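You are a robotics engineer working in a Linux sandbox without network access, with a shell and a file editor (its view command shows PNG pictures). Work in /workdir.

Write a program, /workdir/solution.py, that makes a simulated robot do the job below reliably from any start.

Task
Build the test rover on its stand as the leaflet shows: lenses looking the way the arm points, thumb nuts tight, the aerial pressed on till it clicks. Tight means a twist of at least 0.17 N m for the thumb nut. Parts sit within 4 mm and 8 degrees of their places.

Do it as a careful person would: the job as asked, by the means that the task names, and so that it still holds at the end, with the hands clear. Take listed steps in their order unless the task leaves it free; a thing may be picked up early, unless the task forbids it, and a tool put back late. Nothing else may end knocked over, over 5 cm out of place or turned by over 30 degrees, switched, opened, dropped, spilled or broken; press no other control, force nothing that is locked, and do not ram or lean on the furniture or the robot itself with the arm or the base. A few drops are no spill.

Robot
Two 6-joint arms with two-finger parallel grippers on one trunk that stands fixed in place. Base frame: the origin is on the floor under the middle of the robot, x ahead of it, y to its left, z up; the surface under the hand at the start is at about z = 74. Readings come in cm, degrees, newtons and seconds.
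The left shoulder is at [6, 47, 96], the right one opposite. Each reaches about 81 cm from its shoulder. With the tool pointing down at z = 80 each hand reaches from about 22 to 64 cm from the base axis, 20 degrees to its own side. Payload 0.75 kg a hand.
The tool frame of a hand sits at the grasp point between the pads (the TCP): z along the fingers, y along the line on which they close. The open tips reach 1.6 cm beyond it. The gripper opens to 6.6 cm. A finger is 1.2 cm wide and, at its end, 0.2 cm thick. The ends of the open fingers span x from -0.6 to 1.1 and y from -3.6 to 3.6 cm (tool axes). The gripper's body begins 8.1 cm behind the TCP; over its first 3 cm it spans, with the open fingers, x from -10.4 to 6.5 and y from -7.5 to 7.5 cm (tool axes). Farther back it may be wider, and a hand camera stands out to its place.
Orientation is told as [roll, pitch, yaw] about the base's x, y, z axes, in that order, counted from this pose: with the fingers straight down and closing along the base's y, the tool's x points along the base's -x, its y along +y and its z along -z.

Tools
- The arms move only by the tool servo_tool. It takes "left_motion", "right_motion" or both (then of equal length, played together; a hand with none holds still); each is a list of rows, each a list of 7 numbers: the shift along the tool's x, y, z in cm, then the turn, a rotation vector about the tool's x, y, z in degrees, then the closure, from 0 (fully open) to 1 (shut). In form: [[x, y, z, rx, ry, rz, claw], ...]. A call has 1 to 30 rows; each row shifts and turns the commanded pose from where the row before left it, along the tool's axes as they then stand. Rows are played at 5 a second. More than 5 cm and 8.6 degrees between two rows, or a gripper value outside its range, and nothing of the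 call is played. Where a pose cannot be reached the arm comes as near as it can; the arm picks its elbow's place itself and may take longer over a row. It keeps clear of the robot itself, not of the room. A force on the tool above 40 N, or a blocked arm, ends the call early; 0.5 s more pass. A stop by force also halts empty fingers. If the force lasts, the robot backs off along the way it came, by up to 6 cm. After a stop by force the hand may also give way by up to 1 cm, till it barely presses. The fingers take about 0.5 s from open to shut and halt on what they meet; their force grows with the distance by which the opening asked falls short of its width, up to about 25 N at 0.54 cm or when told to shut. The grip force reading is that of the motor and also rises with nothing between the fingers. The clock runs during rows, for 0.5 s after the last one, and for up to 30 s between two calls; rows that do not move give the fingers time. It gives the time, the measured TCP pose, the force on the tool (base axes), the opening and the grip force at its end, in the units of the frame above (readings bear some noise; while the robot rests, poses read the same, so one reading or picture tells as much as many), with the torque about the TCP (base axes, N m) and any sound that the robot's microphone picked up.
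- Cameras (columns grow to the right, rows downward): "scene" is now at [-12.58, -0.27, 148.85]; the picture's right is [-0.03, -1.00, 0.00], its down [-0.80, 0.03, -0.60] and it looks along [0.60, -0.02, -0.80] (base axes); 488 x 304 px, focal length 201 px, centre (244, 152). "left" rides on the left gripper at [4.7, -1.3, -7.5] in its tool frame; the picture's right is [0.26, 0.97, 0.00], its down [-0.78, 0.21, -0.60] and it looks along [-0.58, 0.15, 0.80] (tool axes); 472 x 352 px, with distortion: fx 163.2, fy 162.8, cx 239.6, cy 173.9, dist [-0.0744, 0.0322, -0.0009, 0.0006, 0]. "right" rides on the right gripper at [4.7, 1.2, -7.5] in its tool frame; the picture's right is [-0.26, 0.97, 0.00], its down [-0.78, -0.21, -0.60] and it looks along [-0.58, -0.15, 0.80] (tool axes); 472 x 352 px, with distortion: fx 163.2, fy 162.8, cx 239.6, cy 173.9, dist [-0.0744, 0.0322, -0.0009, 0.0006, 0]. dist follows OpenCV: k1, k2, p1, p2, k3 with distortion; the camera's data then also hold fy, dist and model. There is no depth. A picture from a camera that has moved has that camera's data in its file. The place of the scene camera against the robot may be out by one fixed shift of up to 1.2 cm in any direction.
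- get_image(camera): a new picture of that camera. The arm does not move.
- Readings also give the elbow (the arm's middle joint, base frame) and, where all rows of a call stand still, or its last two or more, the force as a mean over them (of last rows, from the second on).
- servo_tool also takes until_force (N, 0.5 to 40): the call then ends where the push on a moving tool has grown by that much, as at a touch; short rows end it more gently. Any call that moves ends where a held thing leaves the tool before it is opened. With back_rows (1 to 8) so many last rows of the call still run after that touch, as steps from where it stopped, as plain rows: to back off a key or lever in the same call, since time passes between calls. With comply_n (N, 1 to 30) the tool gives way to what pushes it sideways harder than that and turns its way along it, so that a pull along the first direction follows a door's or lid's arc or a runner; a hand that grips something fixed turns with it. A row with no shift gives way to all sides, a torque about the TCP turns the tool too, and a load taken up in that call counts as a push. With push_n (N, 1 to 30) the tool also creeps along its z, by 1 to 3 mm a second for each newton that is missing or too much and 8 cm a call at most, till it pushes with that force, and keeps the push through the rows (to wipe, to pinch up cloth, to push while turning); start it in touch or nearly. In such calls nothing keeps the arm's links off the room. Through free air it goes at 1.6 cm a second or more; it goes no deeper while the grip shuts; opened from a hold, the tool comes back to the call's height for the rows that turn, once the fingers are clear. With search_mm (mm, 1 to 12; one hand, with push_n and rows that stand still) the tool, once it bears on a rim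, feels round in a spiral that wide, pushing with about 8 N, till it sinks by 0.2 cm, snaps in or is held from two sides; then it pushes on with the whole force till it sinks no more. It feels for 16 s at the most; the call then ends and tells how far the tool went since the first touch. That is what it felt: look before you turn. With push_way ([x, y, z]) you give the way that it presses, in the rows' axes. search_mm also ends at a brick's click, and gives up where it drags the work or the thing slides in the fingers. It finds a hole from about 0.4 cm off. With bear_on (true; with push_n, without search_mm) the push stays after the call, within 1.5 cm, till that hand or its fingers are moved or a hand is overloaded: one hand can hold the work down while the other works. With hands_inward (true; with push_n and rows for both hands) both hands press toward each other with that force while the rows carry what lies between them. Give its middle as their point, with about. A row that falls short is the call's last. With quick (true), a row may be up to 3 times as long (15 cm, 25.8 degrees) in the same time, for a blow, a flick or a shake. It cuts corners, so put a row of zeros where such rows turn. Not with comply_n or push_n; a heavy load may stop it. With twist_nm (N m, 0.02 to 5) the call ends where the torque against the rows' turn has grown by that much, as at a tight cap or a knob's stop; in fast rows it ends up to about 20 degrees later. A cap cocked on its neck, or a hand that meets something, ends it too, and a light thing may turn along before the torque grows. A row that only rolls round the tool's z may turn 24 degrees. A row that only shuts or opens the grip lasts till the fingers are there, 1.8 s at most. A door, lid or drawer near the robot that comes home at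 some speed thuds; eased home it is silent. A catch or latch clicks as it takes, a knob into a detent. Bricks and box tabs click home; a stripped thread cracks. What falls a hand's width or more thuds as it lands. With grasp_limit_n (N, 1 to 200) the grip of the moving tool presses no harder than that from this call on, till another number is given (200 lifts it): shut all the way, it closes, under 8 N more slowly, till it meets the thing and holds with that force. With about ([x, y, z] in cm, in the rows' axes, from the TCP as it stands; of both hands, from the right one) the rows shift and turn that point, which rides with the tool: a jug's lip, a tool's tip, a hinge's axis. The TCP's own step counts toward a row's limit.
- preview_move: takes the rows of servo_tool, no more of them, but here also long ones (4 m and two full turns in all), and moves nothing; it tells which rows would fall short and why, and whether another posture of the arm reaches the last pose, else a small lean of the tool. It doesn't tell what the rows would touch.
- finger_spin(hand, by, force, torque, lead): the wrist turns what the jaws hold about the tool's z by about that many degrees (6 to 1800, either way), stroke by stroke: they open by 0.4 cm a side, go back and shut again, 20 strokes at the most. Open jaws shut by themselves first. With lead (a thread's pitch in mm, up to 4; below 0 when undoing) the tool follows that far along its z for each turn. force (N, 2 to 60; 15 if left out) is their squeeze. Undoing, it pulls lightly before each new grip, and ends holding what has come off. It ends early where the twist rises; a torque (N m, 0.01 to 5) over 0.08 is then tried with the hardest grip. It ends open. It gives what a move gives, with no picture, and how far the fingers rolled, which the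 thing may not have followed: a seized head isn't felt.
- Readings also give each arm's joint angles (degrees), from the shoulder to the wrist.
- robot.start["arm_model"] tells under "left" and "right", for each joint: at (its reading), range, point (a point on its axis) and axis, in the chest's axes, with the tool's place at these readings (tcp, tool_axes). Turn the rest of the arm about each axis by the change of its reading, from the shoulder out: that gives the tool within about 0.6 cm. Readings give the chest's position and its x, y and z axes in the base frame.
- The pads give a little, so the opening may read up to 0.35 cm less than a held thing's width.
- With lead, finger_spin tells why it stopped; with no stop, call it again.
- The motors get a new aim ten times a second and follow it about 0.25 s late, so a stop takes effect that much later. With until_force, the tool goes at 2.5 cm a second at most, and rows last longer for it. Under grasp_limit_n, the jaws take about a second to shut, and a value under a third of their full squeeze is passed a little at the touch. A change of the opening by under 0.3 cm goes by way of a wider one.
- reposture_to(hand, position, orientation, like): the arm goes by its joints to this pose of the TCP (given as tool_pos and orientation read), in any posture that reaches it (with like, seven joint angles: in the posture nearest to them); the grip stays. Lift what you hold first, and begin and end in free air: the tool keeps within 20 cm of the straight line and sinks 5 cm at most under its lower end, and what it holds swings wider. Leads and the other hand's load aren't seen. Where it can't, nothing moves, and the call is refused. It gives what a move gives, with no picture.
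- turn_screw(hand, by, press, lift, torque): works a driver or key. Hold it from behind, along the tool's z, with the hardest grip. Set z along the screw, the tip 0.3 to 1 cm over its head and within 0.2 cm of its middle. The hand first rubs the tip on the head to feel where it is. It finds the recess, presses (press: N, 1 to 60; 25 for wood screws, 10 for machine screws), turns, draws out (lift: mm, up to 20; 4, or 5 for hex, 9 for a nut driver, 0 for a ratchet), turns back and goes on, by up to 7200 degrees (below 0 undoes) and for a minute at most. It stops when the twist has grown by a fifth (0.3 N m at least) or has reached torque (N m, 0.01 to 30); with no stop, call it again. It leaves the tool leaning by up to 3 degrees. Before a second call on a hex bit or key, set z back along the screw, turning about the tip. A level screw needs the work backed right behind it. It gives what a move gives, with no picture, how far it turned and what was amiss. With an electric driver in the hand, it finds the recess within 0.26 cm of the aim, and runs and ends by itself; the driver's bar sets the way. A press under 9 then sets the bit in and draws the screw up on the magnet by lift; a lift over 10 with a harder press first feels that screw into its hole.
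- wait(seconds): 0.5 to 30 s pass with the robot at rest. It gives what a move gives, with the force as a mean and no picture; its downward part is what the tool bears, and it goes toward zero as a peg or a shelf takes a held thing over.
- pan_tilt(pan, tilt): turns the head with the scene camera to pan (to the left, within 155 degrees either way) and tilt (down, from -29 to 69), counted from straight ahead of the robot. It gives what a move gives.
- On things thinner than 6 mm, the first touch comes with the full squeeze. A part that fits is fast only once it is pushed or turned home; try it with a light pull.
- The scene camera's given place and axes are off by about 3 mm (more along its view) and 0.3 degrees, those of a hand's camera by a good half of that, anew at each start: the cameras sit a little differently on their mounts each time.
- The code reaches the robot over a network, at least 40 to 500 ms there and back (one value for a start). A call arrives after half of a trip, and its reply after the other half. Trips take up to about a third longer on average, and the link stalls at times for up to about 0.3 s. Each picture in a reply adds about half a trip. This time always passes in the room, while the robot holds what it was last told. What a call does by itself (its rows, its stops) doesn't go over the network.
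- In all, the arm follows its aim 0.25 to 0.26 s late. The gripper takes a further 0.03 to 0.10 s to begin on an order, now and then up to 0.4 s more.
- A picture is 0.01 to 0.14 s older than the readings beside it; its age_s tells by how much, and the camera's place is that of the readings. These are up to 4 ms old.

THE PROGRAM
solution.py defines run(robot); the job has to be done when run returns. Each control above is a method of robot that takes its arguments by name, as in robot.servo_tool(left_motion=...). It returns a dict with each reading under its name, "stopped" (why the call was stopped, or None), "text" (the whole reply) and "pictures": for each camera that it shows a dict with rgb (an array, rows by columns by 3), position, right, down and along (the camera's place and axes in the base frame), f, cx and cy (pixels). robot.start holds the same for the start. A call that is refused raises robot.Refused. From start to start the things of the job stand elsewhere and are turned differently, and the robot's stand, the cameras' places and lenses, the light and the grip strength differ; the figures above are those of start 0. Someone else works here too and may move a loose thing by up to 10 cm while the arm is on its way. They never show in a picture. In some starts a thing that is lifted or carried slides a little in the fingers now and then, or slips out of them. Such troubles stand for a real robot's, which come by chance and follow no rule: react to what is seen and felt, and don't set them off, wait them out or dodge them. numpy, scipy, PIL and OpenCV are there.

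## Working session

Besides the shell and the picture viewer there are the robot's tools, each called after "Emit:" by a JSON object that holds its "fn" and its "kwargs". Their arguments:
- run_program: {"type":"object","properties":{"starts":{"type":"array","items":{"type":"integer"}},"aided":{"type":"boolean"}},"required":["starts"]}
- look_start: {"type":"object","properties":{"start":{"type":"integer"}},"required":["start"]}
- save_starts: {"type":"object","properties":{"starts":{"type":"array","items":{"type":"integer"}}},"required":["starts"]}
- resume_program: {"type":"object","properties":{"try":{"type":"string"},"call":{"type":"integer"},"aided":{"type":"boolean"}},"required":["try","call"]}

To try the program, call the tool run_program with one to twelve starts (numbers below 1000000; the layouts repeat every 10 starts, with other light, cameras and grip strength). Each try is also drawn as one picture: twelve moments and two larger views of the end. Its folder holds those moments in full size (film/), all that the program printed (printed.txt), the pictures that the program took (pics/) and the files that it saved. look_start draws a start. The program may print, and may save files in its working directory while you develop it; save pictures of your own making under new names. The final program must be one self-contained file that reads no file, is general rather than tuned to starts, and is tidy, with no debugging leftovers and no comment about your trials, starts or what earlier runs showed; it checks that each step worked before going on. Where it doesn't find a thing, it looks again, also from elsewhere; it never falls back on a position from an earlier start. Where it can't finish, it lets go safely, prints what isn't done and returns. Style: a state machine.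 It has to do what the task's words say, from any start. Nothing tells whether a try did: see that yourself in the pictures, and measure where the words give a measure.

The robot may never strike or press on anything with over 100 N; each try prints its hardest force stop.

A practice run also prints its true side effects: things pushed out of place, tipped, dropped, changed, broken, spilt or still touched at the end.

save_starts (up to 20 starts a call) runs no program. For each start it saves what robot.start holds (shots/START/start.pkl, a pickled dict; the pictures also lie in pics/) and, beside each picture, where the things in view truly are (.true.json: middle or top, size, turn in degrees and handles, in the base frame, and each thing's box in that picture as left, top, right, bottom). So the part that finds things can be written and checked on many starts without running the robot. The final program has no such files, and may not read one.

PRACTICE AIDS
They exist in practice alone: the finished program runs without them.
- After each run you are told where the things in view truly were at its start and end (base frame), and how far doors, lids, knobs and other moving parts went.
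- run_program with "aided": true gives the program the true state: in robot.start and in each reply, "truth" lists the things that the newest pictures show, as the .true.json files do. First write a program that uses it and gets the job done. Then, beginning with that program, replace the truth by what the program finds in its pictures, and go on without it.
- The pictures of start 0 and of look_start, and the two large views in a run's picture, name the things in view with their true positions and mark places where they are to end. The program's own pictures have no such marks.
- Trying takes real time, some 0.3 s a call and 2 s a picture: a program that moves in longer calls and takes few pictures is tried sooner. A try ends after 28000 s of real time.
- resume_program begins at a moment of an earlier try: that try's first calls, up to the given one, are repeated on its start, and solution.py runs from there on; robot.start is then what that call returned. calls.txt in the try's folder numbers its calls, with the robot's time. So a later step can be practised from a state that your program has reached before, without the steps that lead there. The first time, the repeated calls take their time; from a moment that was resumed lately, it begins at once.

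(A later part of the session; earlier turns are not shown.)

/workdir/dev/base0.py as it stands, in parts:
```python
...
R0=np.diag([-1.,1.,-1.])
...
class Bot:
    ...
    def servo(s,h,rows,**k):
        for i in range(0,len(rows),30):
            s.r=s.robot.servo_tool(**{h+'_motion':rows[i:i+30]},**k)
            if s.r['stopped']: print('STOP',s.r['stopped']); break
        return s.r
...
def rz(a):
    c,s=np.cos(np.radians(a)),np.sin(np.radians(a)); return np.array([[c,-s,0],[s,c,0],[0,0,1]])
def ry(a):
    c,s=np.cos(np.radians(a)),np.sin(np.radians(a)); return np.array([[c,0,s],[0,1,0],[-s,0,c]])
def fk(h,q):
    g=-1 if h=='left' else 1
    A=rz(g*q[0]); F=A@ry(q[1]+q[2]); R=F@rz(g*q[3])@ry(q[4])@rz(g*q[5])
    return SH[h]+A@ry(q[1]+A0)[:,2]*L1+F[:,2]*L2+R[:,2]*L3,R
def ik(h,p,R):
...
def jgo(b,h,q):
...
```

```bash
cd /workdir; cat src/30_models.py src/40_vision.py
```

```text
# ---------------------------------------------------------------- models of the bench and the parts

def table_model():
    return (box(TABLE, (-26.48, 53), (-50.06, 53.28), (-4, -1))
            + box(BROWN, (-22, 12), 46, (-1, -1 / 10)) + box(MAT, (-21.96, 11.96), (-46.44, 45.46), (-1 / 10, 0)))


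def stand_model():
    top = 4.30
    guide = (box(YELLOW, 0.95, (0, 0.29), (top - 0.30, top + 0.39))
             + put(shift(0, 0, top + 0.36) @ turn(EX, -31.93), box(YELLOW, 0.91, (0, 0.14), (0, 0.88))))
    solids = box(YELLOW, 4.87, 10.53, (0, 0.92)) + box(YELLOW, 5.87, 9.37, (top - 0.23, top))
    for half_turn, side in itertools.product((0, 180), (-1, 1)):
        solids += put(turn(EZ, half_turn) @ shift(side * 3.39, 10.12),
                      guide + box(YELLOW, 0.95, (-1, 0), (top - 0.30, top)))
        solids += put(turn(EZ, half_turn + 90) @ shift(side * 3.88, 5.22), guide)
    for side in (-1, 1):
        solids += at(0, side * 5.95, rod(METAL, 1.30, (1, top - 1 / 10)))
    return solids


def rack_model():
    top = 8.12
    solids = box(BLACK, 1.58, 9.95, (5.99, top))
    for side in (-1, 1):
        solids += at(0, side * 3.98, box(BLACK, 1.15, 1.16, (0, 7)))
        solids += at(side * 4.68, 0, box(BLACK, 1.10, 9.46, (0, 0.41)))
    return at(4, 32, solids)


def holders_model():
    solids = (at(-17, 16, walls(BLACK, 0.93, 0.93, 0.32, (0, 1.50)))
              + at(-16.97, 8.02, box(BLACK, 0.40, 0.41, (0, 0.95)))
              + at(-16.97, -1.00, rod(BLACK, 0.78, (0, 1.18)))
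              + at(-16.97, -7.99, rod(RED, 0.76, (0, 0.59)))
              + at(-16.96, -14.00, walls(BLACK, 0.83, 0.83, 0.30, (0, 3.14))))
    slot = at(-5.57, 0, walls(BLACK, 0.92, 1.53, 0.30, (0, 1.67)))
    return solids + at(0, -49 / 2, slot) + at(0, -39, slot)


def chassis_model():
    rim, floor = 4.27, 0.23
    solids = walls(WHITE, 10.01, 5.01, 0.34, (0, rim)) + box(WHITE, 49 / 5, 24 / 5, (0, floor))
    solids += at(-4.00, 0, walls(BLUE, 3.45, 2.15, 0.29, (floor, 0.92)))
    solids += at(3.80, 0, walls(GREEN, 2.95, 2.45, 0.29, (floor, 0.92)))
    solids += at(10.54, 0, walls(ORANGE, 0.81, 0.83, 0.31, (1.60, 3.67)))
    for side in (-1, 1):
        solids += at(side * 8.59, 0, rod(METAL, 0.49, (floor, 4.22)) + rod(METAL, 0.28, (4, 6.06)))
        for place in (-1, 0, 1):
            solids += at(place * 7.79, side * 5.53, walls(METAL, 0.83, 0.83, 0.32, (1.61, 3.67)))
    return solids


def leg_model():
    hub = shift(0, 0, -4.82) @ turn(EX, 90)
    return (box(METAL, 0.49, 0.49, (-1.99, 0)) + box(METAL, 0.71, (-7 / 2, 0.44), (0, 0.46))
            + at(0, -3.90, rod(GOLD, 1.07, (-0.82, 1.87))) + box(METAL, 0.61, (-2.23, -1.85), (-5.36, 0))
            + put(hub, rod(BLACK, 2.91, (2.54, 5.24)) + rod(METAL, 0.37, (2, 3))))


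def battery_model():
    band = 1.18
    return (box(BLUE, (-3.09, -band), 1.79, (0, 2.86)) + box(BLUE, (band, 3.08), 1.79, (0, 2.85))
            + box(BLACK, band, 1.80, (0, 2.87)))


def computer_model():
    solids = box(GREEN, 2.58, 2.08, (0, 2.24))
    for fin in range(-7, 8, 2):
        solids += at(fin * 0.31, 0, box(GREEN, 0.12, 1.89, (2, 2.85)))
    return solids


def arm_model():
    return (box(ORANGE, 0.47, 0.49, (-1.90, 0)) + box(ORANGE, 0.66, (-2, 0.42), (0, 0.55))
            + at(0, -2.11, rod(ORANGE, 0.89, (-0.59, 2.24))) + box(ORANGE, 0.41, (-6, -2), (0.81, 1.79))
            + at(0, -6.00, rod(BLACK, 0.87, (-0.52, 2.09)) + rod(METAL, 0.18, (-2.59, 0))))


def deck_model():
    top = 0.09
    solids = (box(METAL, 10.02, 6.30, (0, top)) + box(GOLD, 1.33, 1.14, (top, 2.24))
              + at(-4.51, 3.04, rod(WHITE, 0.78, (top, 1.41)) + rod(BLACK, 0.44, (top, 1.47)))
              + at(-4.52, -3.39, rod(RED, 0.38, (top, 0.86)))
              + at(4.84, -2.99, walls(WHITE, 0.81, 0.95, 0.29, (top, 1.69))))
    for side in (-1, 1):
        solids += at(0, side * 5.01, walls(BLUE, 1.52, 0.62, 0.29, (top, 1.46)))
        solids += at(side * 8.60, 0, rod(BLACK, 0.35, (1 / 10, top + 1 / 100)))
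    return solids


def nut_model():
    return rod(BLACK, 1.00, (0, 1.20))


def wing_model():
    return (box(WHITE, 6 / 5, 3 / 10, (-7 / 5, 0)) + box(WHITE, 1.49, 1.04, (0, 1.51))
            + box(NAVY, 6.01, (-6.94, -1.29), (0.29, 0.43)))


def mast_model():
    return (box(WHITE, 0.57, 0.59, (0, 17 / 10)) + rod(WHITE, 0.91, (1.98, 1.98))
            + rod(WHITE, 0.71, (17 / 10, 10)) + rod(GOLD, 0.89, (9.82, 10.40))
            + box(METAL, 0.43, 0.43, (10, 11.59)))


def whip_model():
    shoulder = 1.65
    return (rod(RED, 0.78, (0, shoulder)) + rod(RED, 0.80, (shoulder, 2.22), 0.26)
            + rod(RED, 0.21, (1, 7.45)))


def dish_model():
    rim = 4.62
    return (rod(METAL, 0.41, (0, 2)) + rod(GOLD, 0.67, (1.51, 39 / 10))
            + rod(GOLD, 0.70, (3.66, rim), 2.49) + rod(METAL, 0.30, (9 / 2, 4.70)))


def head_model():
    solids = box(WHITE, 1.39, 2.69, (1.27, 3.25)) + walls(WHITE, 0.91, 0.86, 0.30, (0, 3 / 2))
    for side in (-1, 1):
        solids += put(shift(0, side * 1.70, 2.27) @ turn(EY, 90), rod(BLACK, 0.73, (1, 2.19)))
    return solids


# ---------------------------------------------------------------- pictures

# Corners of the convex pieces of a finger in the tool's frame; y counts out from its inner face.
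FINGER_PIECES = (
    [(-0.1, 0, 1.65), (0.85, 0, 1.65), (0.85, 0.15, 1.65), (-0.1, 0.15, 1.65), (-1.35, 0, -5.7),
     (-1.35, 2.4, -5.7), (2.3, 0, -4.2), (2.3, 1.9, -4.2), (2.3, 0, -6), (2.3, 2.4, -6)],
    [(x, y, z) for x, z in ((2.3, -4.2), (3, -4.8), (3.1, -5.4), (2.4, -6)) for y in (0, 2.4)],
    [(x, y, z) for x in (-0.6, 2.3) for y in (0, 2.5) for z in (-6, -8.2)])


class View:
    """An undistorted picture, with the pose of its camera in the bench's frame."""

    def __init__(self, picture, pose):
        self.pose, self.focal = pose, picture["f"]
        self.middle = np.array([picture["cx"], picture["cy"]])
        rgb = np.ascontiguousarray(picture["rgb"], np.uint8)
        self.size = np.array(rgb.shape[1::-1])
        self.open = np.zeros(rgb.shape[:2], np.uint8)
        self.open[2:-2, 2:-2] = 1
        if "dist" in picture:
            ideal = np.array([[self.focal, 0, self.middle[0]], [0, self.focal, self.middle[1]], EZ])
            lens = ideal.copy()
            lens[1, 1] = picture["fy"]
            maps = cv2.initUndistortRectifyMap(lens, np.array(picture["dist"], float), None, ideal,
                                               rgb.shape[1::-1], cv2.CV_32FC1)
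            rgb = cv2.remap(rgb, *maps, cv2.INTER_CUBIC, borderMode=cv2.BORDER_REPLICATE)
        self.rgb = rgb
        self.tones = tones(rgb)

    @property
    def centre(self):
        return self.pose[:3, 3]

    def hide_fingers(self, mount, width, margin=2):
        """Marks what the hand itself covers; mount is the camera's pose in the tool's frame."""
        covered = np.zeros_like(self.open)
        for side, piece in itertools.product((-1, 1), FINGER_PIECES):
            local = carry(inverse(mount), (piece + EY * width / 2) * (1, side, 1))
            pixels = local[:, :2] / np.maximum(local[:, 2:], 0.2) * self.focal + self.middle
            cv2.fillConvexPoly(covered, cv2.convexHull(np.rint(pixels).astype(np.int32)), 1)
        covered[-35:] = 1
        disc = cv2.getStructuringElement(cv2.MORPH_ELLIPSE, (2 * margin + 1,) * 2)
        self.open &= 1 - cv2.dilate(covered, disc)

    def project(self, points):
        """Pixels and depths of points."""
        local = (points - self.centre) @ self.pose[:3, :3]
        depth = local[..., 2]
        return local[..., :2] / np.maximum(depth, 1e-3)[..., None] * self.focal + self.middle, depth

    def rays(self, pixels):
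        flat = (np.asarray(pixels) - self.middle) / self.focal
        return unit(np.concatenate([flat, np.ones_like(flat[..., :1])], -1)) @ self.pose[:3, :3].T

    def pick(self, image, pixels):
        """The image's values at the nearest pixels."""
        pixels = np.clip(pixels + 0.5, 0, self.size - 1).astype(int)
        return image[pixels[..., 1], pixels[..., 0]]

    def shows(self, pixels):
        return self.pick(self.open, pixels) > 0


def tones(rgb):
    """Brightness and two colour differences, in which dark things keep their contrast."""
    mix = np.array([[0.33, 0.34, 0.33], [1, -1, 0], [0.5, 0.5, -1]], np.float32)
    return ((np.asarray(rgb, np.float32) + 10) / 265) ** 0.7 @ mix.T


PAINT_TONES = tones([(128, 128, 128), (100, 110, 122), (175, 176, 172), (195, 195, 190),
                     (185, 187, 190), (42, 42, 43), (205, 165, 45), (205, 178, 45), (220, 110, 45),
                     (170, 35, 35), (45, 135, 60), (50, 90, 175), (35, 45, 105), (90, 75, 55)])


class Contour:
    """The visible model edges of some bodies in a view, and the picture's edges across them."""

    def __init__(self, view, bodies, scenery, reach, spacing=3):
        parts = []
        for n, body in enumerate(bodies):
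            points, tangents, lines = body.shape.outline(carry(inverse(body.pose), view.centre))
            parts.append((np.full(len(lines), n), points, carry(body.pose, points),
                          tangents @ body.pose[:3, :3].T, lines + 4096 * n + 2048))
        owner, local, points, tangents, lines = (np.concatenate(p) for p in zip(*parts))
        pixels, depth = view.project(points)
        keep = np.flatnonzero((depth > 1) & view.shows(pixels))
        along = view.project(points[keep] + 0.01 * tangents[keep])[0] - pixels[keep]
        across = unit(along[:, ::-1] * (1, -1))
        cell = np.where(abs(along[:, 0]) > abs(along[:, 1]), pixels[keep, 0] // spacing,
                        pixels[keep, 1] // spacing + 500) + 1000 * (along.sum(1) > 0)
        first = np.unique(lines[keep] * 2000 + cell, return_index=True)[1]
        keep, across = keep[first], across[first]
        scene = Scene(list(bodies) + [b for b in scenery if b not in bodies], view.centre)
        sight = points[keep] - view.centre
        seen = scene.cast(unit(sight))[0] > norm(sight, axis=1) - 0.06
        keep, across = keep[seen], across[seen]
        self.view, self.bodies, self.across = view, bodies, across
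        self.owner, self.local, self.pixels = owner[keep], local[keep], pixels[keep]
        self.lines = np.unique(lines[keep], return_inverse=True)[1]
        self.paints = [scene.paint[scene.cast(view.rays(self.pixels + side * across))[1]]
                       for side in (-1, 1)]
        self.dev = [np.concatenate([b.dev[k] for b in bodies])[keep] for k in (0, 1)] if hasattr(bodies[0], "dev") else None  # DEV
        self.steps = np.arange(-reach, reach + 0.1, 0.5)
        self.strength = self._strengths() if len(keep) else np.zeros((0, len(self.steps)))

    def _strengths(self):
        """How well each step across each edge looks like the edge that is expected there."""
        steps = np.r_[self.steps[0] - 0.5, self.steps, self.steps[-1] + 0.5]
        spots = (self.pixels[:, None] + steps[:, None] * self.across[:, None]).astype(np.float32)
        aside = (self.across[:, None, ::-1] * (1, -1)).astype(np.float32)
        profile = sum(cv2.remap(self.view.tones, spots + k * aside, None, cv2.INTER_CUBIC)
                      for k in (-1, 0, 1)) / 3
        change = profile[:, 2:] - profile[:, :-2]
        size = norm(change, axis=2)
        expected = PAINT_TONES[self.paints[1]] - PAINT_TONES[self.paints[0]]
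        expected[(self.paints[0] == UNKNOWN) | (self.paints[1] == UNKNOWN)] = 0
        self.contrast = np.minimum(norm(expected, axis=1) / 0.2, 1)
        agreement = np.einsum("nsk,nk->ns", change, unit(expected)) / (size + 1e-6)
        trust = 1 - self.contrast[:, None] * (1 - np.clip(agreement + 0.3, 0.02, 1))
        before, after = np.roll(size, 1, 1), np.roll(size, -1, 1)
        peak = (size > before) & (size >= after) & self.view.shows(spots[:, 1:-1])
        peak[:, [0, -1]] = False
        bend = np.minimum(before + after - 2 * size, -1e-6)
        self.places = self.steps + np.where(peak, 0.25 * (before - after) / bend, 0)
        return peak * trust * size ** 2 / (size ** 2 + 0.025 ** 2)

    def points(self):
        poses = np.array([b.pose for b in self.bodies])[self.owner]
        return np.einsum("nij,nj->ni", poses[:, :3, :3], self.local) + poses[:, :3, 3]

    def match(self, blur):
        """Edge points, their pixel errors and weights, and the pixels that they move for a cm."""
        points = self.points()
        pixels, depth = self.view.project(points)
        errors = self.places - ((pixels - self.pixels) * self.across).sum(1)[:, None]
        votes = self.strength * np.exp(-0.5 * (errors / blur) ** 2)
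        total = votes.sum(1)
        slant = ((pixels - self.view.middle) * self.across).sum(1)
        pull = np.c_[self.across * self.view.focal, -slant] / np.maximum(depth, 1)[:, None]
        self.support = total / (total + 0.3)
        crowd = 1 + np.bincount(self.lines)[self.lines] / 12
        weights = self.support * (0.4 + 0.6 * self.contrast) / crowd
        return points, (votes * errors).sum(1) / (total + 1e-9), weights, pull @ self.view.pose[:3, :3].T


def adjust(contours, priors, blurs):
    """Moves the views and bodies in priors (thing: pose, covariance) till the edges fit.

    Gives the covariance of each, as a twist about its centre.
    """
    slots = {thing: slice(6 * n, 6 * n + 6) for n, thing in enumerate(priors)}
    stiffness = {thing: np.linalg.inv(prior[1]) for thing, prior in priors.items()}
    for blur in blurs:
        matrix, vector = np.zeros((6 * len(slots),) * 2), np.zeros(6 * len(slots))
        for thing, slot in slots.items():
            matrix[slot, slot] = stiffness[thing]
            vector[slot] = stiffness[thing] @ twist_between(thing.pose, priors[thing][0], thing.centre)
        for contour in contours:
            points, errors, weights, pull = contour.match(blur)
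            rows = np.zeros((len(points), len(vector)))
            movers = [(body, contour.owner == n, 1) for n, body in enumerate(contour.bodies)]
            for thing, own, sign in movers + [(contour.view, slice(None), -1)]:
                if thing in slots:
                    lever = np.cross(points[own] - thing.centre, pull[own])
                    rows[own, slots[thing]] = sign * np.c_[lever, pull[own]]
            weighted = rows.T * weights / (0.7 * blur) ** 2
            matrix += weighted @ rows
            vector += weighted @ errors
        covariance = np.linalg.inv(matrix)
        for thing, slot in slots.items():
            thing.pose = screw(covariance[slot] @ vector, thing.centre) @ thing.pose
    return {thing: covariance[slot, slot] for thing, slot in slots.items()}
```

```bash
cd /workdir; cat dev/base0.py dev/dv.py dev/build.py dev/em.py
```

```text
import os; os.environ["OPENBLAS_NUM_THREADS"]="1"
import numpy as np, cv2, pickle, os, sys, time
from scipy.spatial.transform import Rotation as Rot
R0=np.diag([-1.,1.,-1.])
def rot_of(o): return Rot.from_euler('xyz',o,degrees=True).as_matrix()@R0
def ori_of(R): return Rot.from_matrix(R@R0.T).as_euler('xyz',degrees=True)
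def pose(r,h): return np.array(r[h+'_tool_pos'],float),rot_of(r[h+'_orientation'])
def rows_between(p0,Ra,p1,Rb,claw,step=3.0,turn=7.0):
    rv=Rot.from_matrix(Ra.T@Rb).as_rotvec(degrees=True)
    n=int(max(1,np.ceil(np.linalg.norm(p1-p0)/step),np.ceil(np.linalg.norm(rv)/turn)))
    rows=[];R=Ra.copy();dR=Rot.from_rotvec(rv/n,degrees=True).as_matrix()
    for i in range(n):
        rows.append([*map(float,R.T@(p1-p0)/n),*map(float,rv/n),claw]);R=R@dR
    return rows
CAM={'left':(np.array([4.7,-1.3,-7.5]),np.array([[0.26,0.97,0],[-0.78,0.21,-0.6],[-0.58,0.15,0.8]]).T),
     'right':(np.array([4.7,1.2,-7.5]),np.array([[-0.26,0.97,0],[-0.78,-0.21,-0.6],[-0.58,-0.15,0.8]]).T)}
class Bot:
    def __init__(s,robot):
        s.robot=robot; s.r=robot.start; s.claw={'left':0.,'right':0.}; s.n=0; s.log=[]
    def pose(s,h): return pose(s.r,h)
    def servo(s,h,rows,**k):
        for i in range(0,len(rows),30):
            s.r=s.robot.servo_tool(**{h+'_motion':rows[i:i+30]},**k)
            if s.r['stopped']: print('STOP',s.r['stopped']); break
        return s.r
    def go(s,h,p,R=None,**k):
        p0,Ra=s.pose(h); R=Ra if R is None else R; p=np.array(p,float)
        s.servo(h,rows_between(p0,Ra,p,R,s.claw[h]),**k)
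        p1,R1=s.pose(h)
        print(h,'go',p.round(1),ori_of(R).round(0),'err',(p1-p).round(2),Rot.from_matrix(R1@R.T).as_rotvec(degrees=True).round(1),'F',s.r[h+'_contact_force'],s.r[h+'_joint angles'])
    def snap(s,c,tag=''):
        r=s.robot.get_image(camera=c); s.n+=1
        pickle.dump({'pic':r['pictures'][c],'r':{k:v for k,v in s.r.items() if k!='pictures'},'truth':r.get('truth'),'cam':c},open(f'v{s.n:03d}_{c}{tag}.pkl','wb'))
        cv2.imwrite(f'v{s.n:03d}_{c}{tag}.png',r['pictures'][c]['rgb'][:,:,::-1])
        return r
    def look(s,h,eye,at,down=None):
        eye=np.array(eye,float); a=np.array(at,float)-eye; a/=np.linalg.norm(a)
        d=np.array([0,0,1.]) if down is None else np.array(down,float)
        d=d-a*(d@a); d/=np.linalg.norm(d)
        Rc=np.array([np.cross(d,a),d,a]).T
        U,_,V=np.linalg.svd(CAM[h][1]); R=Rc@(U@V).T
        s.go(h,eye-R@CAM[h][0],R); return s.snap(h)
SH={'left':np.array([6,47,96.]),'right':np.array([6,-47,96.])}
L1,L2,L3,A0=30.59,30.0,19.98,11.25
def rz(a):
    c,s=np.cos(np.radians(a)),np.sin(np.radians(a)); return np.array([[c,-s,0],[s,c,0],[0,0,1]])
def ry(a):
    c,s=np.cos(np.radians(a)),np.sin(np.radians(a)); return np.array([[c,0,s],[0,1,0],[-s,0,c]])
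def fk(h,q):
    g=-1 if h=='left' else 1
    A=rz(g*q[0]); F=A@ry(q[1]+q[2]); R=F@rz(g*q[3])@ry(q[4])@rz(g*q[5])
    return SH[h]+A@ry(q[1]+A0)[:,2]*L1+F[:,2]*L2+R[:,2]*L3,R
def ik(h,p,R):
    g=-1 if h=='left' else 1
    w=p-R[:,2]*L3-SH[h]; d=np.linalg.norm(w)
    if d>60.2: return None
    az=np.degrees(np.arctan2(w[1],w[0])); el=np.degrees(np.arctan2(np.hypot(w[0],w[1]),w[2]))
    a=np.degrees(np.arccos((L1**2+d*d-L2**2)/(2*L1*d))); b=np.degrees(np.arccos((L2**2+d*d-L1**2)/(2*L2*d)))
    q1=el-a-A0; q2=el+b-q1
    W=(rz(az)@ry(el+b)).T@R
    q=np.array([g*az,q1,q2,g*np.degrees(np.arctan2(W[1,2],W[0,2])),np.degrees(np.arccos(W[2,2])),g*np.degrees(np.arctan2(W[2,1],-W[2,0]))])
    if q[1]>68 or q[4]>122 or q[4]<12 or abs(q[5])>170 or abs(q[3])>150 or q[2]>165: return None
    return q
HULL=np.array([[x,y,z] for x in(-.6,1.1) for y in(-3.6,3.6) for z in (1.6,)]+[[x,y,-8.1] for x in (-3,3) for y in(-7.5,7.5)]+[[-10.4,y,-8.1] for y in(-3,3)]+[[6.5,y,-6.5] for y in(-3,3)])
def qof(r,h): return np.delete(r[h+'_joint angles'],2)
def jgo(b,h,q):
    q0=qof(b.r,h); p,R=b.pose(h); n=1
    while True:
        rows=[];pa,Ra=p,R
        for t in np.arange(1,n+1)/n:
            pb,Rb=fk(h,q0+(q-q0)*t)
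            rows.append([*map(float,Ra.T@(pb-pa)),*map(float,Rot.from_matrix(Ra.T@Rb).as_rotvec(degrees=True)),b.claw[h]]);pa,Ra=pb,Rb
        a=np.array(rows)
        if np.linalg.norm(a[:,:3],axis=1).max()<3.5 and np.linalg.norm(a[:,3:6],axis=1).max()<8.2: break
        n+=1
    b.servo(h,rows)
def view(b,at,dist,az,tilt,floor=88,hands=('left','right'),tag=''):
    at=np.array(at,float); a=-(rz(az)@ry(tilt))[:,2]; eye=at-a*dist; best=None
    for h in hands:
        U,_,V=np.linalg.svd(CAM[h][1]); C=U@V@Rot.from_euler('x',18,degrees=True).as_matrix()
        for roll in range(0,360,15):
            R=rz(az)@ry(tilt+180)@rz(roll)@C.T; p=eye-R@CAM[h][0]
            if (HULL@R.T+p)[:,2].min()<floor: continue
            q=ik(h,p,R)
            if q is None: continue
            c=np.abs(q-qof(b.r,h)).max()
            if best is None or c<best[0]: best=(c,h,q)
    if best is None: print('no view',tag,az,tilt); return
    _,h,q=best; q0=qof(b.r,h)
    low=min((HULL@R.T+p)[:,2].min() for p,R in(fk(h,q0+(q-q0)*t) for t in np.linspace(0,1,20)))
    if low<89:
        up=np.array([0,-(90-low)*1.3,0,0,0,0]); jgo(b,h,q0+up); jgo(b,h,q+up)
    jgo(b,h,q); b.r=b.robot.wait(seconds=0.5); b.snap(h,'_'+tag)
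def grid(x,y,z,st=1.5):
    f=lambda a:np.linspace(a[0],a[1],max(2,int((a[1]-a[0])/st)+1))
    return np.array(np.meshgrid(f(x),f(y),f(z))).reshape(3,-1).T
GP=np.vstack([grid((-.6,1.1),(3.3,4),(-2,1.6)),grid((-.6,1.1),(-4,-3.3),(-2,1.6)),grid((-2.5,3),(3,6.5),(-8,-2)),grid((-2.5,3),(-6.5,-3),(-8,-2)),grid((-4,4),(-7.5,7.5),(-11,-8.1),2.5),grid((-10.4,6.5),(-3,3),(-11,-7),2.5)])
def obstacles(truth):
    d=[t for t in truth if t['name']=='rover deck'][0]['centre']; ox,oy=d[0]-60.5,d[1]+50.3; B=[]
    for t in truth:
        s=t['size'] if t['tilt']<20 else [10,10]
        B.append((t['centre'][0],t['centre'][1],s[0]/2,s[1]/2,t['yaw'],t['foot_top_z'][1]))
    B+=[(58+ox,-20+oy,7.5,12.5,0,81),(60+ox,15.7+oy,7,12,0,84),(39+ox,-23.3+oy,1.5,1.5,0,85),(90+ox,10+oy,20,25,0,88),(92+ox,-36+oy,15,25,0,100),(70,0,45,100,0,75.5)]
    return B
def clear(B,p,R):
    P=GP@R.T+p; m=99
    for x,y,a,b,yaw,top in B:
        Q=(P-[x,y,top])@rz(yaw); Q[:,:2]=np.abs(Q[:,:2])-[a,b]
        m=min(m,np.linalg.norm(np.maximum(Q,0),axis=1).min())
    return m
def survey(b,B,h,at,n,tag,dist=(8,13),seed=0):
    rng=np.random.default_rng(seed); at=np.array(at,float); U,_,V=np.linalg.svd(CAM[h][1]); C=U@V; cand=[]
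    for i in range(2500):
        a=rng.uniform(0,360); R=rz(a)@ry(rng.uniform(0,60))@rz(rng.uniform(0,360))@R0
        d=R@C@np.array([rng.uniform(-.3,.3),rng.uniform(-.75,-.3),1]); d/=np.linalg.norm(d); L=rng.uniform(*dist)+4
        p=at-d*L-R@CAM[h][0]; q=ik(h,p,R)
        if q is not None and d[2]<0 and clear(B,p,R)>1.8: cand.append((d,q,L))
        if len(cand)>60: break
    print(tag,len(cand)); ch=[]
    for i in range(min(n,len(cand))):
        ch.append(max(cand,key=lambda c:min([np.linalg.norm(c[0]-e[0]) for e in ch]+[1])-0.04*c[2]))
    ch.sort(key=lambda c:c[1][5])
    for d,q,L in ch:
        q0=qof(b.r,h)
        for lift in (0,5,10,15,20,30):
            up=np.array([0,-lift,0,0,0,0]); W=[q0,q0+up,q+up,q] if lift else [q0,q]
            if min(clear(B,*fk(h,u+(v-u)*t)) for u,v in zip(W,W[1:]) for t in np.linspace(0.1,1,25))>1.3: break
        else: print('skip'); continue
        for w in W[1:]: jgo(b,h,w)
        b.r=b.robot.wait(seconds=0.5); b.snap(h,'_'+tag)
def park(b,h):
    q=qof(b.r,h); q[1]-=20; jgo(b,h,q); jgo(b,h,np.array([0,-25,100,0,100,0.]))
import sys,glob,pickle,json,time; sys.path.insert(0,'/workdir/dev')
import build
from rover import *
import rover
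np.set_printoptions(precision=2,suppress=True,linewidth=200)
R0=np.diag([-1.,1.,-1.])
def load(f): return pickle.load(open(f,'rb'))
def sheet(ims,cols,out='/workdir/tmp/a.png'):
    H=max(i.shape[0] for i in ims);W=max(i.shape[1] for i in ims)
    ims=[cv2.copyMakeBorder(i,0,H-i.shape[0],0,W-i.shape[1],0) for i in ims]
    while len(ims)%cols: ims.append(np.zeros_like(ims[0]))
    cv2.imwrite(out,np.vstack([np.hstack(ims[i:i+cols]) for i in range(0,len(ims),cols)]))
def lab(im,t): cv2.putText(im,str(t),(5,18),0,0.55,(0,255,255),1); return im
def gam(im,g=0.75): return (255*(im/255.)**g).astype(np.uint8)
def campose(p):
    U,_,V=np.linalg.svd(np.array([p['right'],p['down'],p['along']]).T); return frame(U@V,p['position'])
def toolpose(r,h): return frame(Rotation.from_euler('xyz',r[h+'_orientation'],degrees=True).as_matrix()@R0,r[h+'_tool_pos'])
def truth_of(s):
    seen={}
    for c in ['scene','left','right']:
        for t in json.load(open(f'/workdir/shots/{s%10}/pics/000_{c}.true.json'))['things']: seen[(t['name'],tuple(t['centre']))]=t
    return list(seen.values())
def bench_of(s):
    d=[t for t in truth_of(s) if t['name']=='rover deck'][0]['centre']; return shift(d[0]-4.5,d[1]+34,75)
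KIND={'rover chassis':'chassis','wheel leg':'leg','rover battery':'battery','rover computer':'computer','rover deck':'deck','solar wing':'wing','camera mast':'mast','camera head':'head','dish aerial':'dish','coring arm':'arm'}
def overlay(view,bodies,scenery=(),S=2,crop=None,dots=True):
    im=cv2.resize(gam(view.rgb[:,:,::-1]),None,fx=S,fy=S,interpolation=cv2.INTER_CUBIC)
    if bodies and dots:
        c=Contour(view,bodies,scenery,3,spacing=2); 
        if len(c.pixels):
            c.match(0.8)
            for p,w in zip((c.pixels+.5)*S-.5,c.support): cv2.circle(im,tuple(np.rint(p*8).astype(int)),6,(0,255,0) if w>.5 else (255,0,255),-1,cv2.LINE_AA,3)
    if crop is not None:
        p,d=view.project(np.array(crop[0],float)); h=crop[1]*view.focal/d*S; p=(p+.5)*S; N=crop[2]
        im=cv2.warpAffine(im,np.array([[N/2/h,0,N/2-p[0]*N/2/h],[0,N/2/h,N/2-p[1]*N/2/h]]),(N,N))
    return im
import glob,sys,re
s=''.join(open(f).read() for f in sorted(glob.glob('/workdir/src/[0-9]*.py')))
open('/workdir/dev/rover.py','w').write(s)
from sets import *
import base0
def axes(h,q):
    g=-1 if h=='left' else 1; rz,ry=base0.rz,base0.ry
    A=rz(g*q[0]); F=A@ry(q[1]+q[2]); G=F@rz(g*q[3]); R=G@ry(q[4]); s=base0.SH[h]
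    e=s+A@ry(q[1]+11.25)[:,2]*30.59; w=e+F[:,2]*30
    return np.array([s,s,e,w,w,w]),np.array([g*EZ,A[:,1],A[:,1],g*F[:,2],G[:,1],g*R[:,2]]),w+R[:,2]*20
def feats(v,B):
    h=v.cam; q=base0.qof(v.r,h); P,A,tcp=axes(h,q); C=B@v.read; c=C[:3,3]; T=toolpose(v.r,h)
    J=np.c_[A,np.cross(A,c-P)].T; Z=np.zeros((3,3)); I=np.eye(3)
    ms=[(0.8,(P[1]+P[2])/2,2),(0.7,(P[2]+P[3])/2,3),(0.8,P[3]*.5+tcp*.5-T[:3,0],6)]
    tau=np.array([sum(np.cross(x-P[j],[0,0,-.098*m])@A[j] for m,x,k in ms if j<k) for j in range(6)])
    Jt=np.c_[A,np.cross(A,tcp-P)/100]; fr=Jt@np.r_[v.r[h+'_moment'],v.r.get(h+'_mean force',v.r[h+'_contact_force'])]
    qr=np.radians(q); d=np.radians(1)
    return dict(off=J*d*3,toolt=np.vstack([Z,T[:3,:3]])*.3,toolr=np.vstack([T[:3,:3],Z])*d*2,baset=np.vstack([Z,I])*.5,baser=np.vstack([I,-skew(c-P[0])])*d,
      grav=J*tau*d,gsign=J*np.tanh(tau/.03)*d*.5,fric=J*fr*d,harm=np.c_[J*np.sin(qr),J*np.cos(qr)]*d,gain=J*qr*d,worldr=np.vstack([I,-skew(c-tcp)])*d*3,
      links=np.vstack([np.zeros((3,4)),np.array([unit(P[2]-P[1]),unit(P[3]-P[2]),A[1],A[4]]).T])*.3)
W=np.r_[np.full(3,1/np.radians(.3)),np.full(3,1/.07)]
def fit(Fs,Y,keys,w0):
    X=np.array([np.hstack([f[k] for k in keys]) for f in Fs]); w=w0.copy()
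    for it in range(8):
        Xw=(X*W[:,None]*w[:,None,None]).reshape(-1,X.shape[2]); x=np.linalg.solve(Xw.T@Xw+np.eye(X.shape[2]),Xw.T@(Y*W*w[:,None]).ravel())
        r=Y-X@x; e=((r*W)**2).mean(1); w=w0/np.sqrt(1+e/max(1,np.median(e[w0>.5]))/2)
    return x,r,X@x
if __name__=='__main__':
    S=loadsets(); D=[]
    for s in S:
        for h in('left','right'):
            vs=[v for v in S[s][1] if v.cam==h]
            for v in vs: c=Contour(v,S[s][0],[],4); c.match(.8); v.q=c.support[c.contrast>.5].mean()
            D.append((s,h,vs,[feats(v,bench_of(s)) for v in vs],np.array([twist_between(v.read,v.pose,v.read[:3,3]) for v in vs]),np.array([1. if v.q>.5 else .03 for v in vs])))
    for keys in ['off toolt','off toolt toolr','off toolt baset','off toolt baset baser','toolt worldr baset','off toolt worldr','off toolt baset worldr','off toolt baset grav','off toolt baset grav fric','off toolt baset grav gsign','off toolt baset grav harm','off toolt baset grav toolr','off toolt baset grav worldr','off toolt baset grav baser','off toolt baset grav links','off toolt baset grav worldr gsign','off toolt baset grav worldr fric','off toolt baset grav gsign harm toolr links baser worldr fric']:
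        o=[]
        for s,h,vs,Fs,Y,w0 in D[2:]:
            x,r,_=fit(Fs,Y,keys.split(),w0); o.append('%.2f %.2f'%(np.median(np.degrees(norm(r[:,:3],axis=1))),np.median(norm(r[:,3:],axis=1))))
        print(' | '.join(o),keys)
```

```bash
cd /workdir; cat > solution.py <<'E'
import sys; sys.path.insert(0,'/workdir/dev')
from base0 import *
def run(robot):
    b=Bot(robot); h='right'; log=[]
    q=ik(h,np.array([56,-12,92.]),rz(35)@ry(-25)@R0); print(q)
    jgo(b,h,q); qc=q.copy(); t0=time.time()
    def step(dq,n=1,rest=0):
        nonlocal qc
        rows=[]
        for i in range(n):
            pa,Ra=fk(h,qc); qc=qc+dq/n; pb,Rb=fk(h,qc)
            rows.append([*map(float,Ra.T@(pb-pa)),*map(float,Rot.from_matrix(Ra.T@Rb).as_rotvec(degrees=True)),0])
        r=b.servo(h,rows+[[0]*7]*rest); log.append((qc.copy(),{k:v for k,v in r.items() if k!='pictures'}))
    u=np.array([.1,.1,.1,.3,.3,.3])
    for s,n in((1,16),(-1,20),(0,3)):
        for i in range(n): step(s*u)
    for k in (3,3,3,3,3,-3,-3,-3,-3,-3,-3,10,0,0,10,-10,-10,0,20,0,-20,0): step(k*u)
    for j in range(6):
        for k in (4,4,4,4,-4,-4,-4,-4): step(k*u*np.eye(6)[j])
    pickle.dump(log,open('log.pkl','wb')); print(time.time()-t0,len(log)); print(b.r['text']); 
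E
```

```text
(no output)
```

Emit:
{"fn": "run_program", "kwargs": {"starts": [0,1,43]}}

```text
start 0: the program crashed; ended at 52 s after 59 calls; force stops 0; side effects: none; picture: runs/011_start0/film.png
truly, at the start (base frame, cm): rover chassis middle [41.9, 15.0, 78.1], turned -90.0 degrees; wheel leg middle [66.8, 22.6, 79.9], turned -7.0 degrees; wheel leg middle [56.8, 15.7, 80.4], turned -90.0 degrees; wheel leg middle [50.5, 5.3, 78.9], turned -174.0 degrees; wheel leg middle [53.5, 33.0, 78.8], turned -22.0 degrees; wheel leg middle [63.2, 15.7, 80.4], turned 90.0 degrees; wheel leg middle [63.2, 7.7, 80.4], turned 90.0 degrees; rover battery middle [44.5, -26.9, 76.5], turned -56.0 degrees; rover computer middle [38.3, -52.0, 76.5], turned 82.0 degrees; rover deck middle [60.5, -50.3, 76.3], turned -90.0 degrees; solar wing middle [47.3, -40.8, 76.7], turned -90.0 degrees; solar wing middle [47.3, -55.3, 76.7], turned -90.0 degrees; camera mast middle [39.0, -0.3, 80.8], turned -90.0 degrees; camera head middle [34.1, -10.0, 76.7], turned 167.0 degrees; dish aerial middle [32.3, -20.4, 76.3], turned -112.0 degrees; coring arm middle [35.8, -32.2, 75.9], turned 116.0 degrees
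truly, at the end (base frame, cm): rover chassis middle [41.9, 15.0, 78.1], turned -90.0 degrees; wheel leg middle [66.8, 22.6, 79.9], turned -7.0 degrees; wheel leg middle [56.8, 15.7, 80.4], turned -90.0 degrees; wheel leg middle [50.5, 5.3, 78.9], turned -174.0 degrees; wheel leg middle [53.5, 33.0, 78.8], turned -22.0 degrees; wheel leg middle [63.2, 15.7, 80.4], turned 90.0 degrees; wheel leg middle [63.2, 7.7, 80.4], turned 90.0 degrees; rover battery middle [44.5, -26.9, 76.5], turned -56.0 degrees; rover computer middle [38.3, -52.0, 76.5], turned 82.0 degrees; rover deck middle [60.5, -50.3, 76.3], turned -90.0 degrees; solar wing middle [47.3, -40.8, 76.7], turned -90.0 degrees; solar wing middle [47.3, -55.3, 76.7], turned -90.0 degrees; camera mast middle [39.0, -0.3, 80.8], turned -90.0 degrees; camera head middle [34.1, -10.0, 76.7], turned 167.0 degrees; dish aerial middle [32.3, -20.4, 76.3], turned -112.0 degrees; coring arm middle [35.8, -32.2, 75.9], turned 116.0 degrees
[ 3.49907389e+01  3.79832776e+01  6.32938771e+01  4.85496535e-03
  5.37228457e+01 -1.12660279e-02]
Traceback (most recent call last):
  File "solution.py", line 17, in run
    for k in (3,3,3,3,3,-3,-3,-3,-3,-3,-3,10,0,0,10,-10,-10,0,20,0,-20,0): step(k*u)
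                                                                           ~~~~^^^^^
  File "solution.py", line 13, in step
    r=b.servo(h,rows+[[0]*7]*rest); log.append((qc.copy(),{k:v for k,v in r.items() if k!='pictures'}))
  File "/workdir/dev/base0.py", line 23, in servo
    s.r=s.robot.servo_tool(**{h+'_motion':rows[i:i+30]},**k)
        ~~~~~~~~~~~~~~~~~~^^^^^^^^^^^^^^^^^^^^^^^^^^^^^^^^^^
Refused: row 1 steps farther than a row can; nothing moved

start 1: the program crashed; ended at 52 s after 59 calls; force stops 0; side effects: none; picture: runs/011_start1/film.png
truly, at the start (base frame, cm): rover chassis middle [42.0, 35.0, 78.1], turned -90.0 degrees; wheel leg middle [56.8, 43.7, 80.4], turned -90.0 degrees; wheel leg middle [56.8, 35.7, 80.4], turned -90.0 degrees; wheel leg middle [58.4, 19.6, 79.8], turned -154.0 degrees; wheel leg middle [63.2, 43.7, 80.4], turned 90.0 degrees; wheel leg middle [63.2, 35.7, 80.4], turned 90.0 degrees; wheel leg middle [63.2, 27.7, 80.4], turned 90.0 degrees; rover battery middle [34.1, -34.8, 76.5], turned 20.0 degrees; rover computer middle [38.5, -25.3, 76.5], turned -90.0 degrees; rover deck middle [60.5, -30.3, 76.3], turned -90.0 degrees; solar wing middle [47.3, -20.8, 76.7], turned -90.0 degrees; solar wing middle [47.3, -35.3, 76.7], turned -90.0 degrees; camera mast middle [39.0, 19.7, 80.8], turned -90.0 degrees; camera head middle [45.6, 17.0, 76.7], turned -88.0 degrees; dish aerial middle [43.7, -1.5, 77.3], turned -88.0 degrees; coring arm middle [32.4, 15.9, 75.0], turned 61.0 degrees
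truly, at the end (base frame, cm): rover chassis middle [42.0, 35.0, 78.1], turned -90.0 degrees; wheel leg middle [56.8, 43.7, 80.4], turned -90.0 degrees; wheel leg middle [56.8, 35.7, 80.4], turned -90.0 degrees; wheel leg middle [58.4, 19.6, 79.8], turned -154.0 degrees; wheel leg middle [63.2, 43.7, 80.4], turned 90.0 degrees; wheel leg middle [63.2, 35.7, 80.4], turned 90.0 degrees; wheel leg middle [63.2, 27.7, 80.4], turned 90.0 degrees; rover battery middle [34.1, -34.8, 76.5], turned 20.0 degrees; rover computer middle [38.5, -25.3, 76.5], turned -90.0 degrees; rover deck middle [60.5, -30.3, 76.3], turned -90.0 degrees; solar wing middle [47.3, -20.8, 76.7], turned -90.0 degrees; solar wing middle [47.3, -35.3, 76.7], turned -90.0 degrees; camera mast middle [39.0, 19.7, 80.8], turned -90.0 degrees; camera head middle [45.6, 17.0, 76.7], turned -88.0 degrees; dish aerial middle [43.7, -1.5, 77.3], turned -88.0 degrees; coring arm middle [32.4, 15.9, 75.0], turned 61.0 degrees
[ 3.49907389e+01  3.79832776e+01  6.32938771e+01  4.85496535e-03
  5.37228457e+01 -1.12660279e-02]
Traceback (most recent call last):
  File "solution.py", line 17, in run
    for k in (3,3,3,3,3,-3,-3,-3,-3,-3,-3,10,0,0,10,-10,-10,0,20,0,-20,0): step(k*u)
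                                                                           ~~~~^^^^^
  File "solution.py", line 13, in step
    r=b.servo(h,rows+[[0]*7]*rest); log.append((qc.copy(),{k:v for k,v in r.items() if k!='pictures'}))
  File "/workdir/dev/base0.py", line 23, in servo
    s.r=s.robot.servo_tool(**{h+'_motion':rows[i:i+30]},**k)
        ~~~~~~~~~~~~~~~~~~^^^^^^^^^^^^^^^^^^^^^^^^^^^^^^^^^^
Refused: row 1 steps farther than a row can; nothing moved

start 43: the program crashed; ended at 51 s after 59 calls; force stops 0; side effects: none; picture: runs/011_start43/film.png
truly, at the start (base frame, cm): rover chassis middle [37.0, 30.0, 78.1], turned -90.0 degrees; wheel leg middle [49.7, 41.4, 79.8], turned 169.0 degrees; wheel leg middle [51.8, 30.7, 80.4], turned -90.0 degrees; wheel leg middle [48.0, 14.5, 77.4], turned -100.0 degrees; wheel leg middle [58.2, 38.7, 80.4], turned 90.0 degrees; wheel leg middle [58.2, 30.7, 80.4], turned 90.0 degrees; wheel leg middle [58.2, 22.7, 80.4], turned 90.0 degrees; rover battery middle [31.3, -43.4, 76.5], turned 147.0 degrees; rover computer middle [39.8, -12.0, 76.5], turned -129.0 degrees; rover deck middle [55.5, -35.3, 76.3], turned -90.0 degrees; solar wing middle [42.3, -25.8, 76.7], turned -90.0 degrees; solar wing middle [42.3, -40.3, 76.7], turned -90.0 degrees; camera mast middle [34.0, 14.7, 80.8], turned -90.0 degrees; camera head middle [38.5, 1.8, 76.7], turned 54.0 degrees; dish aerial middle [39.3, 14.6, 77.3], turned -13.0 degrees; coring arm middle [30.1, -13.3, 75.9], turned -46.0 degrees
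truly, at the end (base frame, cm): rover chassis middle [37.0, 30.0, 78.1], turned -90.0 degrees; wheel leg middle [49.7, 41.4, 79.8], turned 169.0 degrees; wheel leg middle [51.8, 30.7, 80.4], turned -90.0 degrees; wheel leg middle [48.0, 14.5, 77.4], turned -100.0 degrees; wheel leg middle [58.2, 38.7, 80.4], turned 90.0 degrees; wheel leg middle [58.2, 30.7, 80.4], turned 90.0 degrees; wheel leg middle [58.2, 22.7, 80.4], turned 90.0 degrees; rover battery middle [31.3, -43.4, 76.5], turned 147.0 degrees; rover computer middle [39.8, -12.0, 76.5], turned -129.0 degrees; rover deck middle [55.5, -35.3, 76.3], turned -90.0 degrees; solar wing middle [42.3, -25.8, 76.7], turned -90.0 degrees; solar wing middle [42.3, -40.3, 76.7], turned -90.0 degrees; camera mast middle [34.0, 14.7, 80.8], turned -90.0 degrees; camera head middle [38.5, 1.8, 76.7], turned 54.0 degrees; dish aerial middle [39.3, 14.6, 77.3], turned -13.0 degrees; coring arm middle [30.1, -13.3, 75.9], turned -46.0 degrees
[ 3.49907389e+01  3.79832776e+01  6.32938771e+01  4.85496535e-03
  5.37228457e+01 -1.12660279e-02]
Traceback (most recent call last):
  File "solution.py", line 17, in run
    for k in (3,3,3,3,3,-3,-3,-3,-3,-3,-3,10,0,0,10,-10,-10,0,20,0,-20,0): step(k*u)
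                                                                           ~~~~^^^^^
  File "solution.py", line 13, in step
    r=b.servo(h,rows+[[0]*7]*rest); log.append((qc.copy(),{k:v for k,v in r.items() if k!='pictures'}))
  File "/workdir/dev/base0.py", line 23, in servo
    s.r=s.robot.servo_tool(**{h+'_motion':rows[i:i+30]},**k)
        ~~~~~~~~~~~~~~~~~~^^^^^^^^^^^^^^^^^^^^^^^^^^^^^^^^^^
Refused: row 1 steps farther than a row can; nothing moved
```

```bash
cd /workdir; sed -i 's/-20,0): step(k\*u)/-20,0): step(k*u,2 if abs(k)>10 else 1)/' solution.py
```

```text
(no output)
```

Emit:
{"fn": "run_program", "kwargs": {"starts": [0]}}

```text
start 0: the program ran to its end; ended at 97 s after 110 calls; force stops 0; side effects: none; picture: runs/012_start0/film.png
truly, at the start (base frame, cm): rover chassis middle [41.9, 15.0, 78.1], turned -90.0 degrees; wheel leg middle [66.8, 22.6, 79.9], turned -7.0 degrees; wheel leg middle [56.8, 15.7, 80.4], turned -90.0 degrees; wheel leg middle [50.5, 5.3, 78.9], turned -174.0 degrees; wheel leg middle [53.5, 33.0, 78.8], turned -22.0 degrees; wheel leg middle [63.2, 15.7, 80.4], turned 90.0 degrees; wheel leg middle [63.2, 7.7, 80.4], turned 90.0 degrees; rover battery middle [44.5, -26.9, 76.5], turned -56.0 degrees; rover computer middle [38.3, -52.0, 76.5], turned 82.0 degrees; rover deck middle [60.5, -50.3, 76.3], turned -90.0 degrees; solar wing middle [47.3, -40.8, 76.7], turned -90.0 degrees; solar wing middle [47.3, -55.3, 76.7], turned -90.0 degrees; camera mast middle [39.0, -0.3, 80.8], turned -90.0 degrees; camera head middle [34.1, -10.0, 76.7], turned 167.0 degrees; dish aerial middle [32.3, -20.4, 76.3], turned -112.0 degrees; coring arm middle [35.8, -32.2, 75.9], turned 116.0 degrees
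truly, at the end (base frame, cm): rover chassis middle [41.9, 15.0, 78.1], turned -90.0 degrees; wheel leg middle [66.8, 22.6, 79.9], turned -7.0 degrees; wheel leg middle [56.8, 15.7, 80.4], turned -90.0 degrees; wheel leg middle [50.5, 5.3, 78.9], turned -174.0 degrees; wheel leg middle [53.5, 33.0, 78.8], turned -22.0 degrees; wheel leg middle [63.2, 15.7, 80.4], turned 90.0 degrees; wheel leg middle [63.2, 7.7, 80.4], turned 90.0 degrees; rover battery middle [44.5, -26.9, 76.5], turned -56.0 degrees; rover computer middle [38.3, -52.0, 76.5], turned 82.0 degrees; rover deck middle [60.5, -50.3, 76.3], turned -90.0 degrees; solar wing middle [47.3, -40.8, 76.7], turned -90.0 degrees; solar wing middle [47.3, -55.3, 76.7], turned -90.0 degrees; camera mast middle [39.0, -0.3, 80.8], turned -90.0 degrees; camera head middle [34.1, -10.0, 76.7], turned 167.0 degrees; dish aerial middle [32.3, -20.4, 76.3], turned -112.0 degrees; coring arm middle [35.8, -32.2, 75.9], turned 116.0 degrees
[ 3.49907389e+01  3.79832776e+01  6.32938771e+01  4.85496535e-03
  5.37228457e+01 -1.12660279e-02]
51.33499193191528 109
time: 96.9
left_tool_pos: [34.56, 7.04, 97.84]
left_orientation: [1.3, 0.6, -0.2]
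left_contact_force: [0.9, -0.3, 0.1]
left_moment: [-0.02, 0.01, -0.03]
left_gripper_width: 6.59
left_grasp_force: 0.0
left_joint angles: [54.5, 28.8, 0.0, 64.3, -0.2, 88.4, 54.3]
left_elbow: [17.4, 31.0, 119.4]
right_tool_pos: [57.47, -12.53, 92.73]
right_orientation: [-3.0, -27.0, 37.6]
right_contact_force: [-5.7, -4.0, -2.2]
right_moment: [0.07, -0.02, -0.03]
right_gripper_width: 6.59
right_grasp_force: 0.1
right_joint angles: [34.3, 38.4, 0.0, 61.8, -2.0, 52.7, -1.7]
right_elbow: [25.2, -33.9, 115.8]
right joints allow a turn about the tool's z of: [170.0, -170.0]
chest position: [-0.02, -0.01, 96.01]
chest axes: [[1.0, 0.0, 0.0], [0.0, 1.0, 0.0], [0.0, 0.0, 1.0]]
head pan, tilt: [-1.8, 53.0]
```

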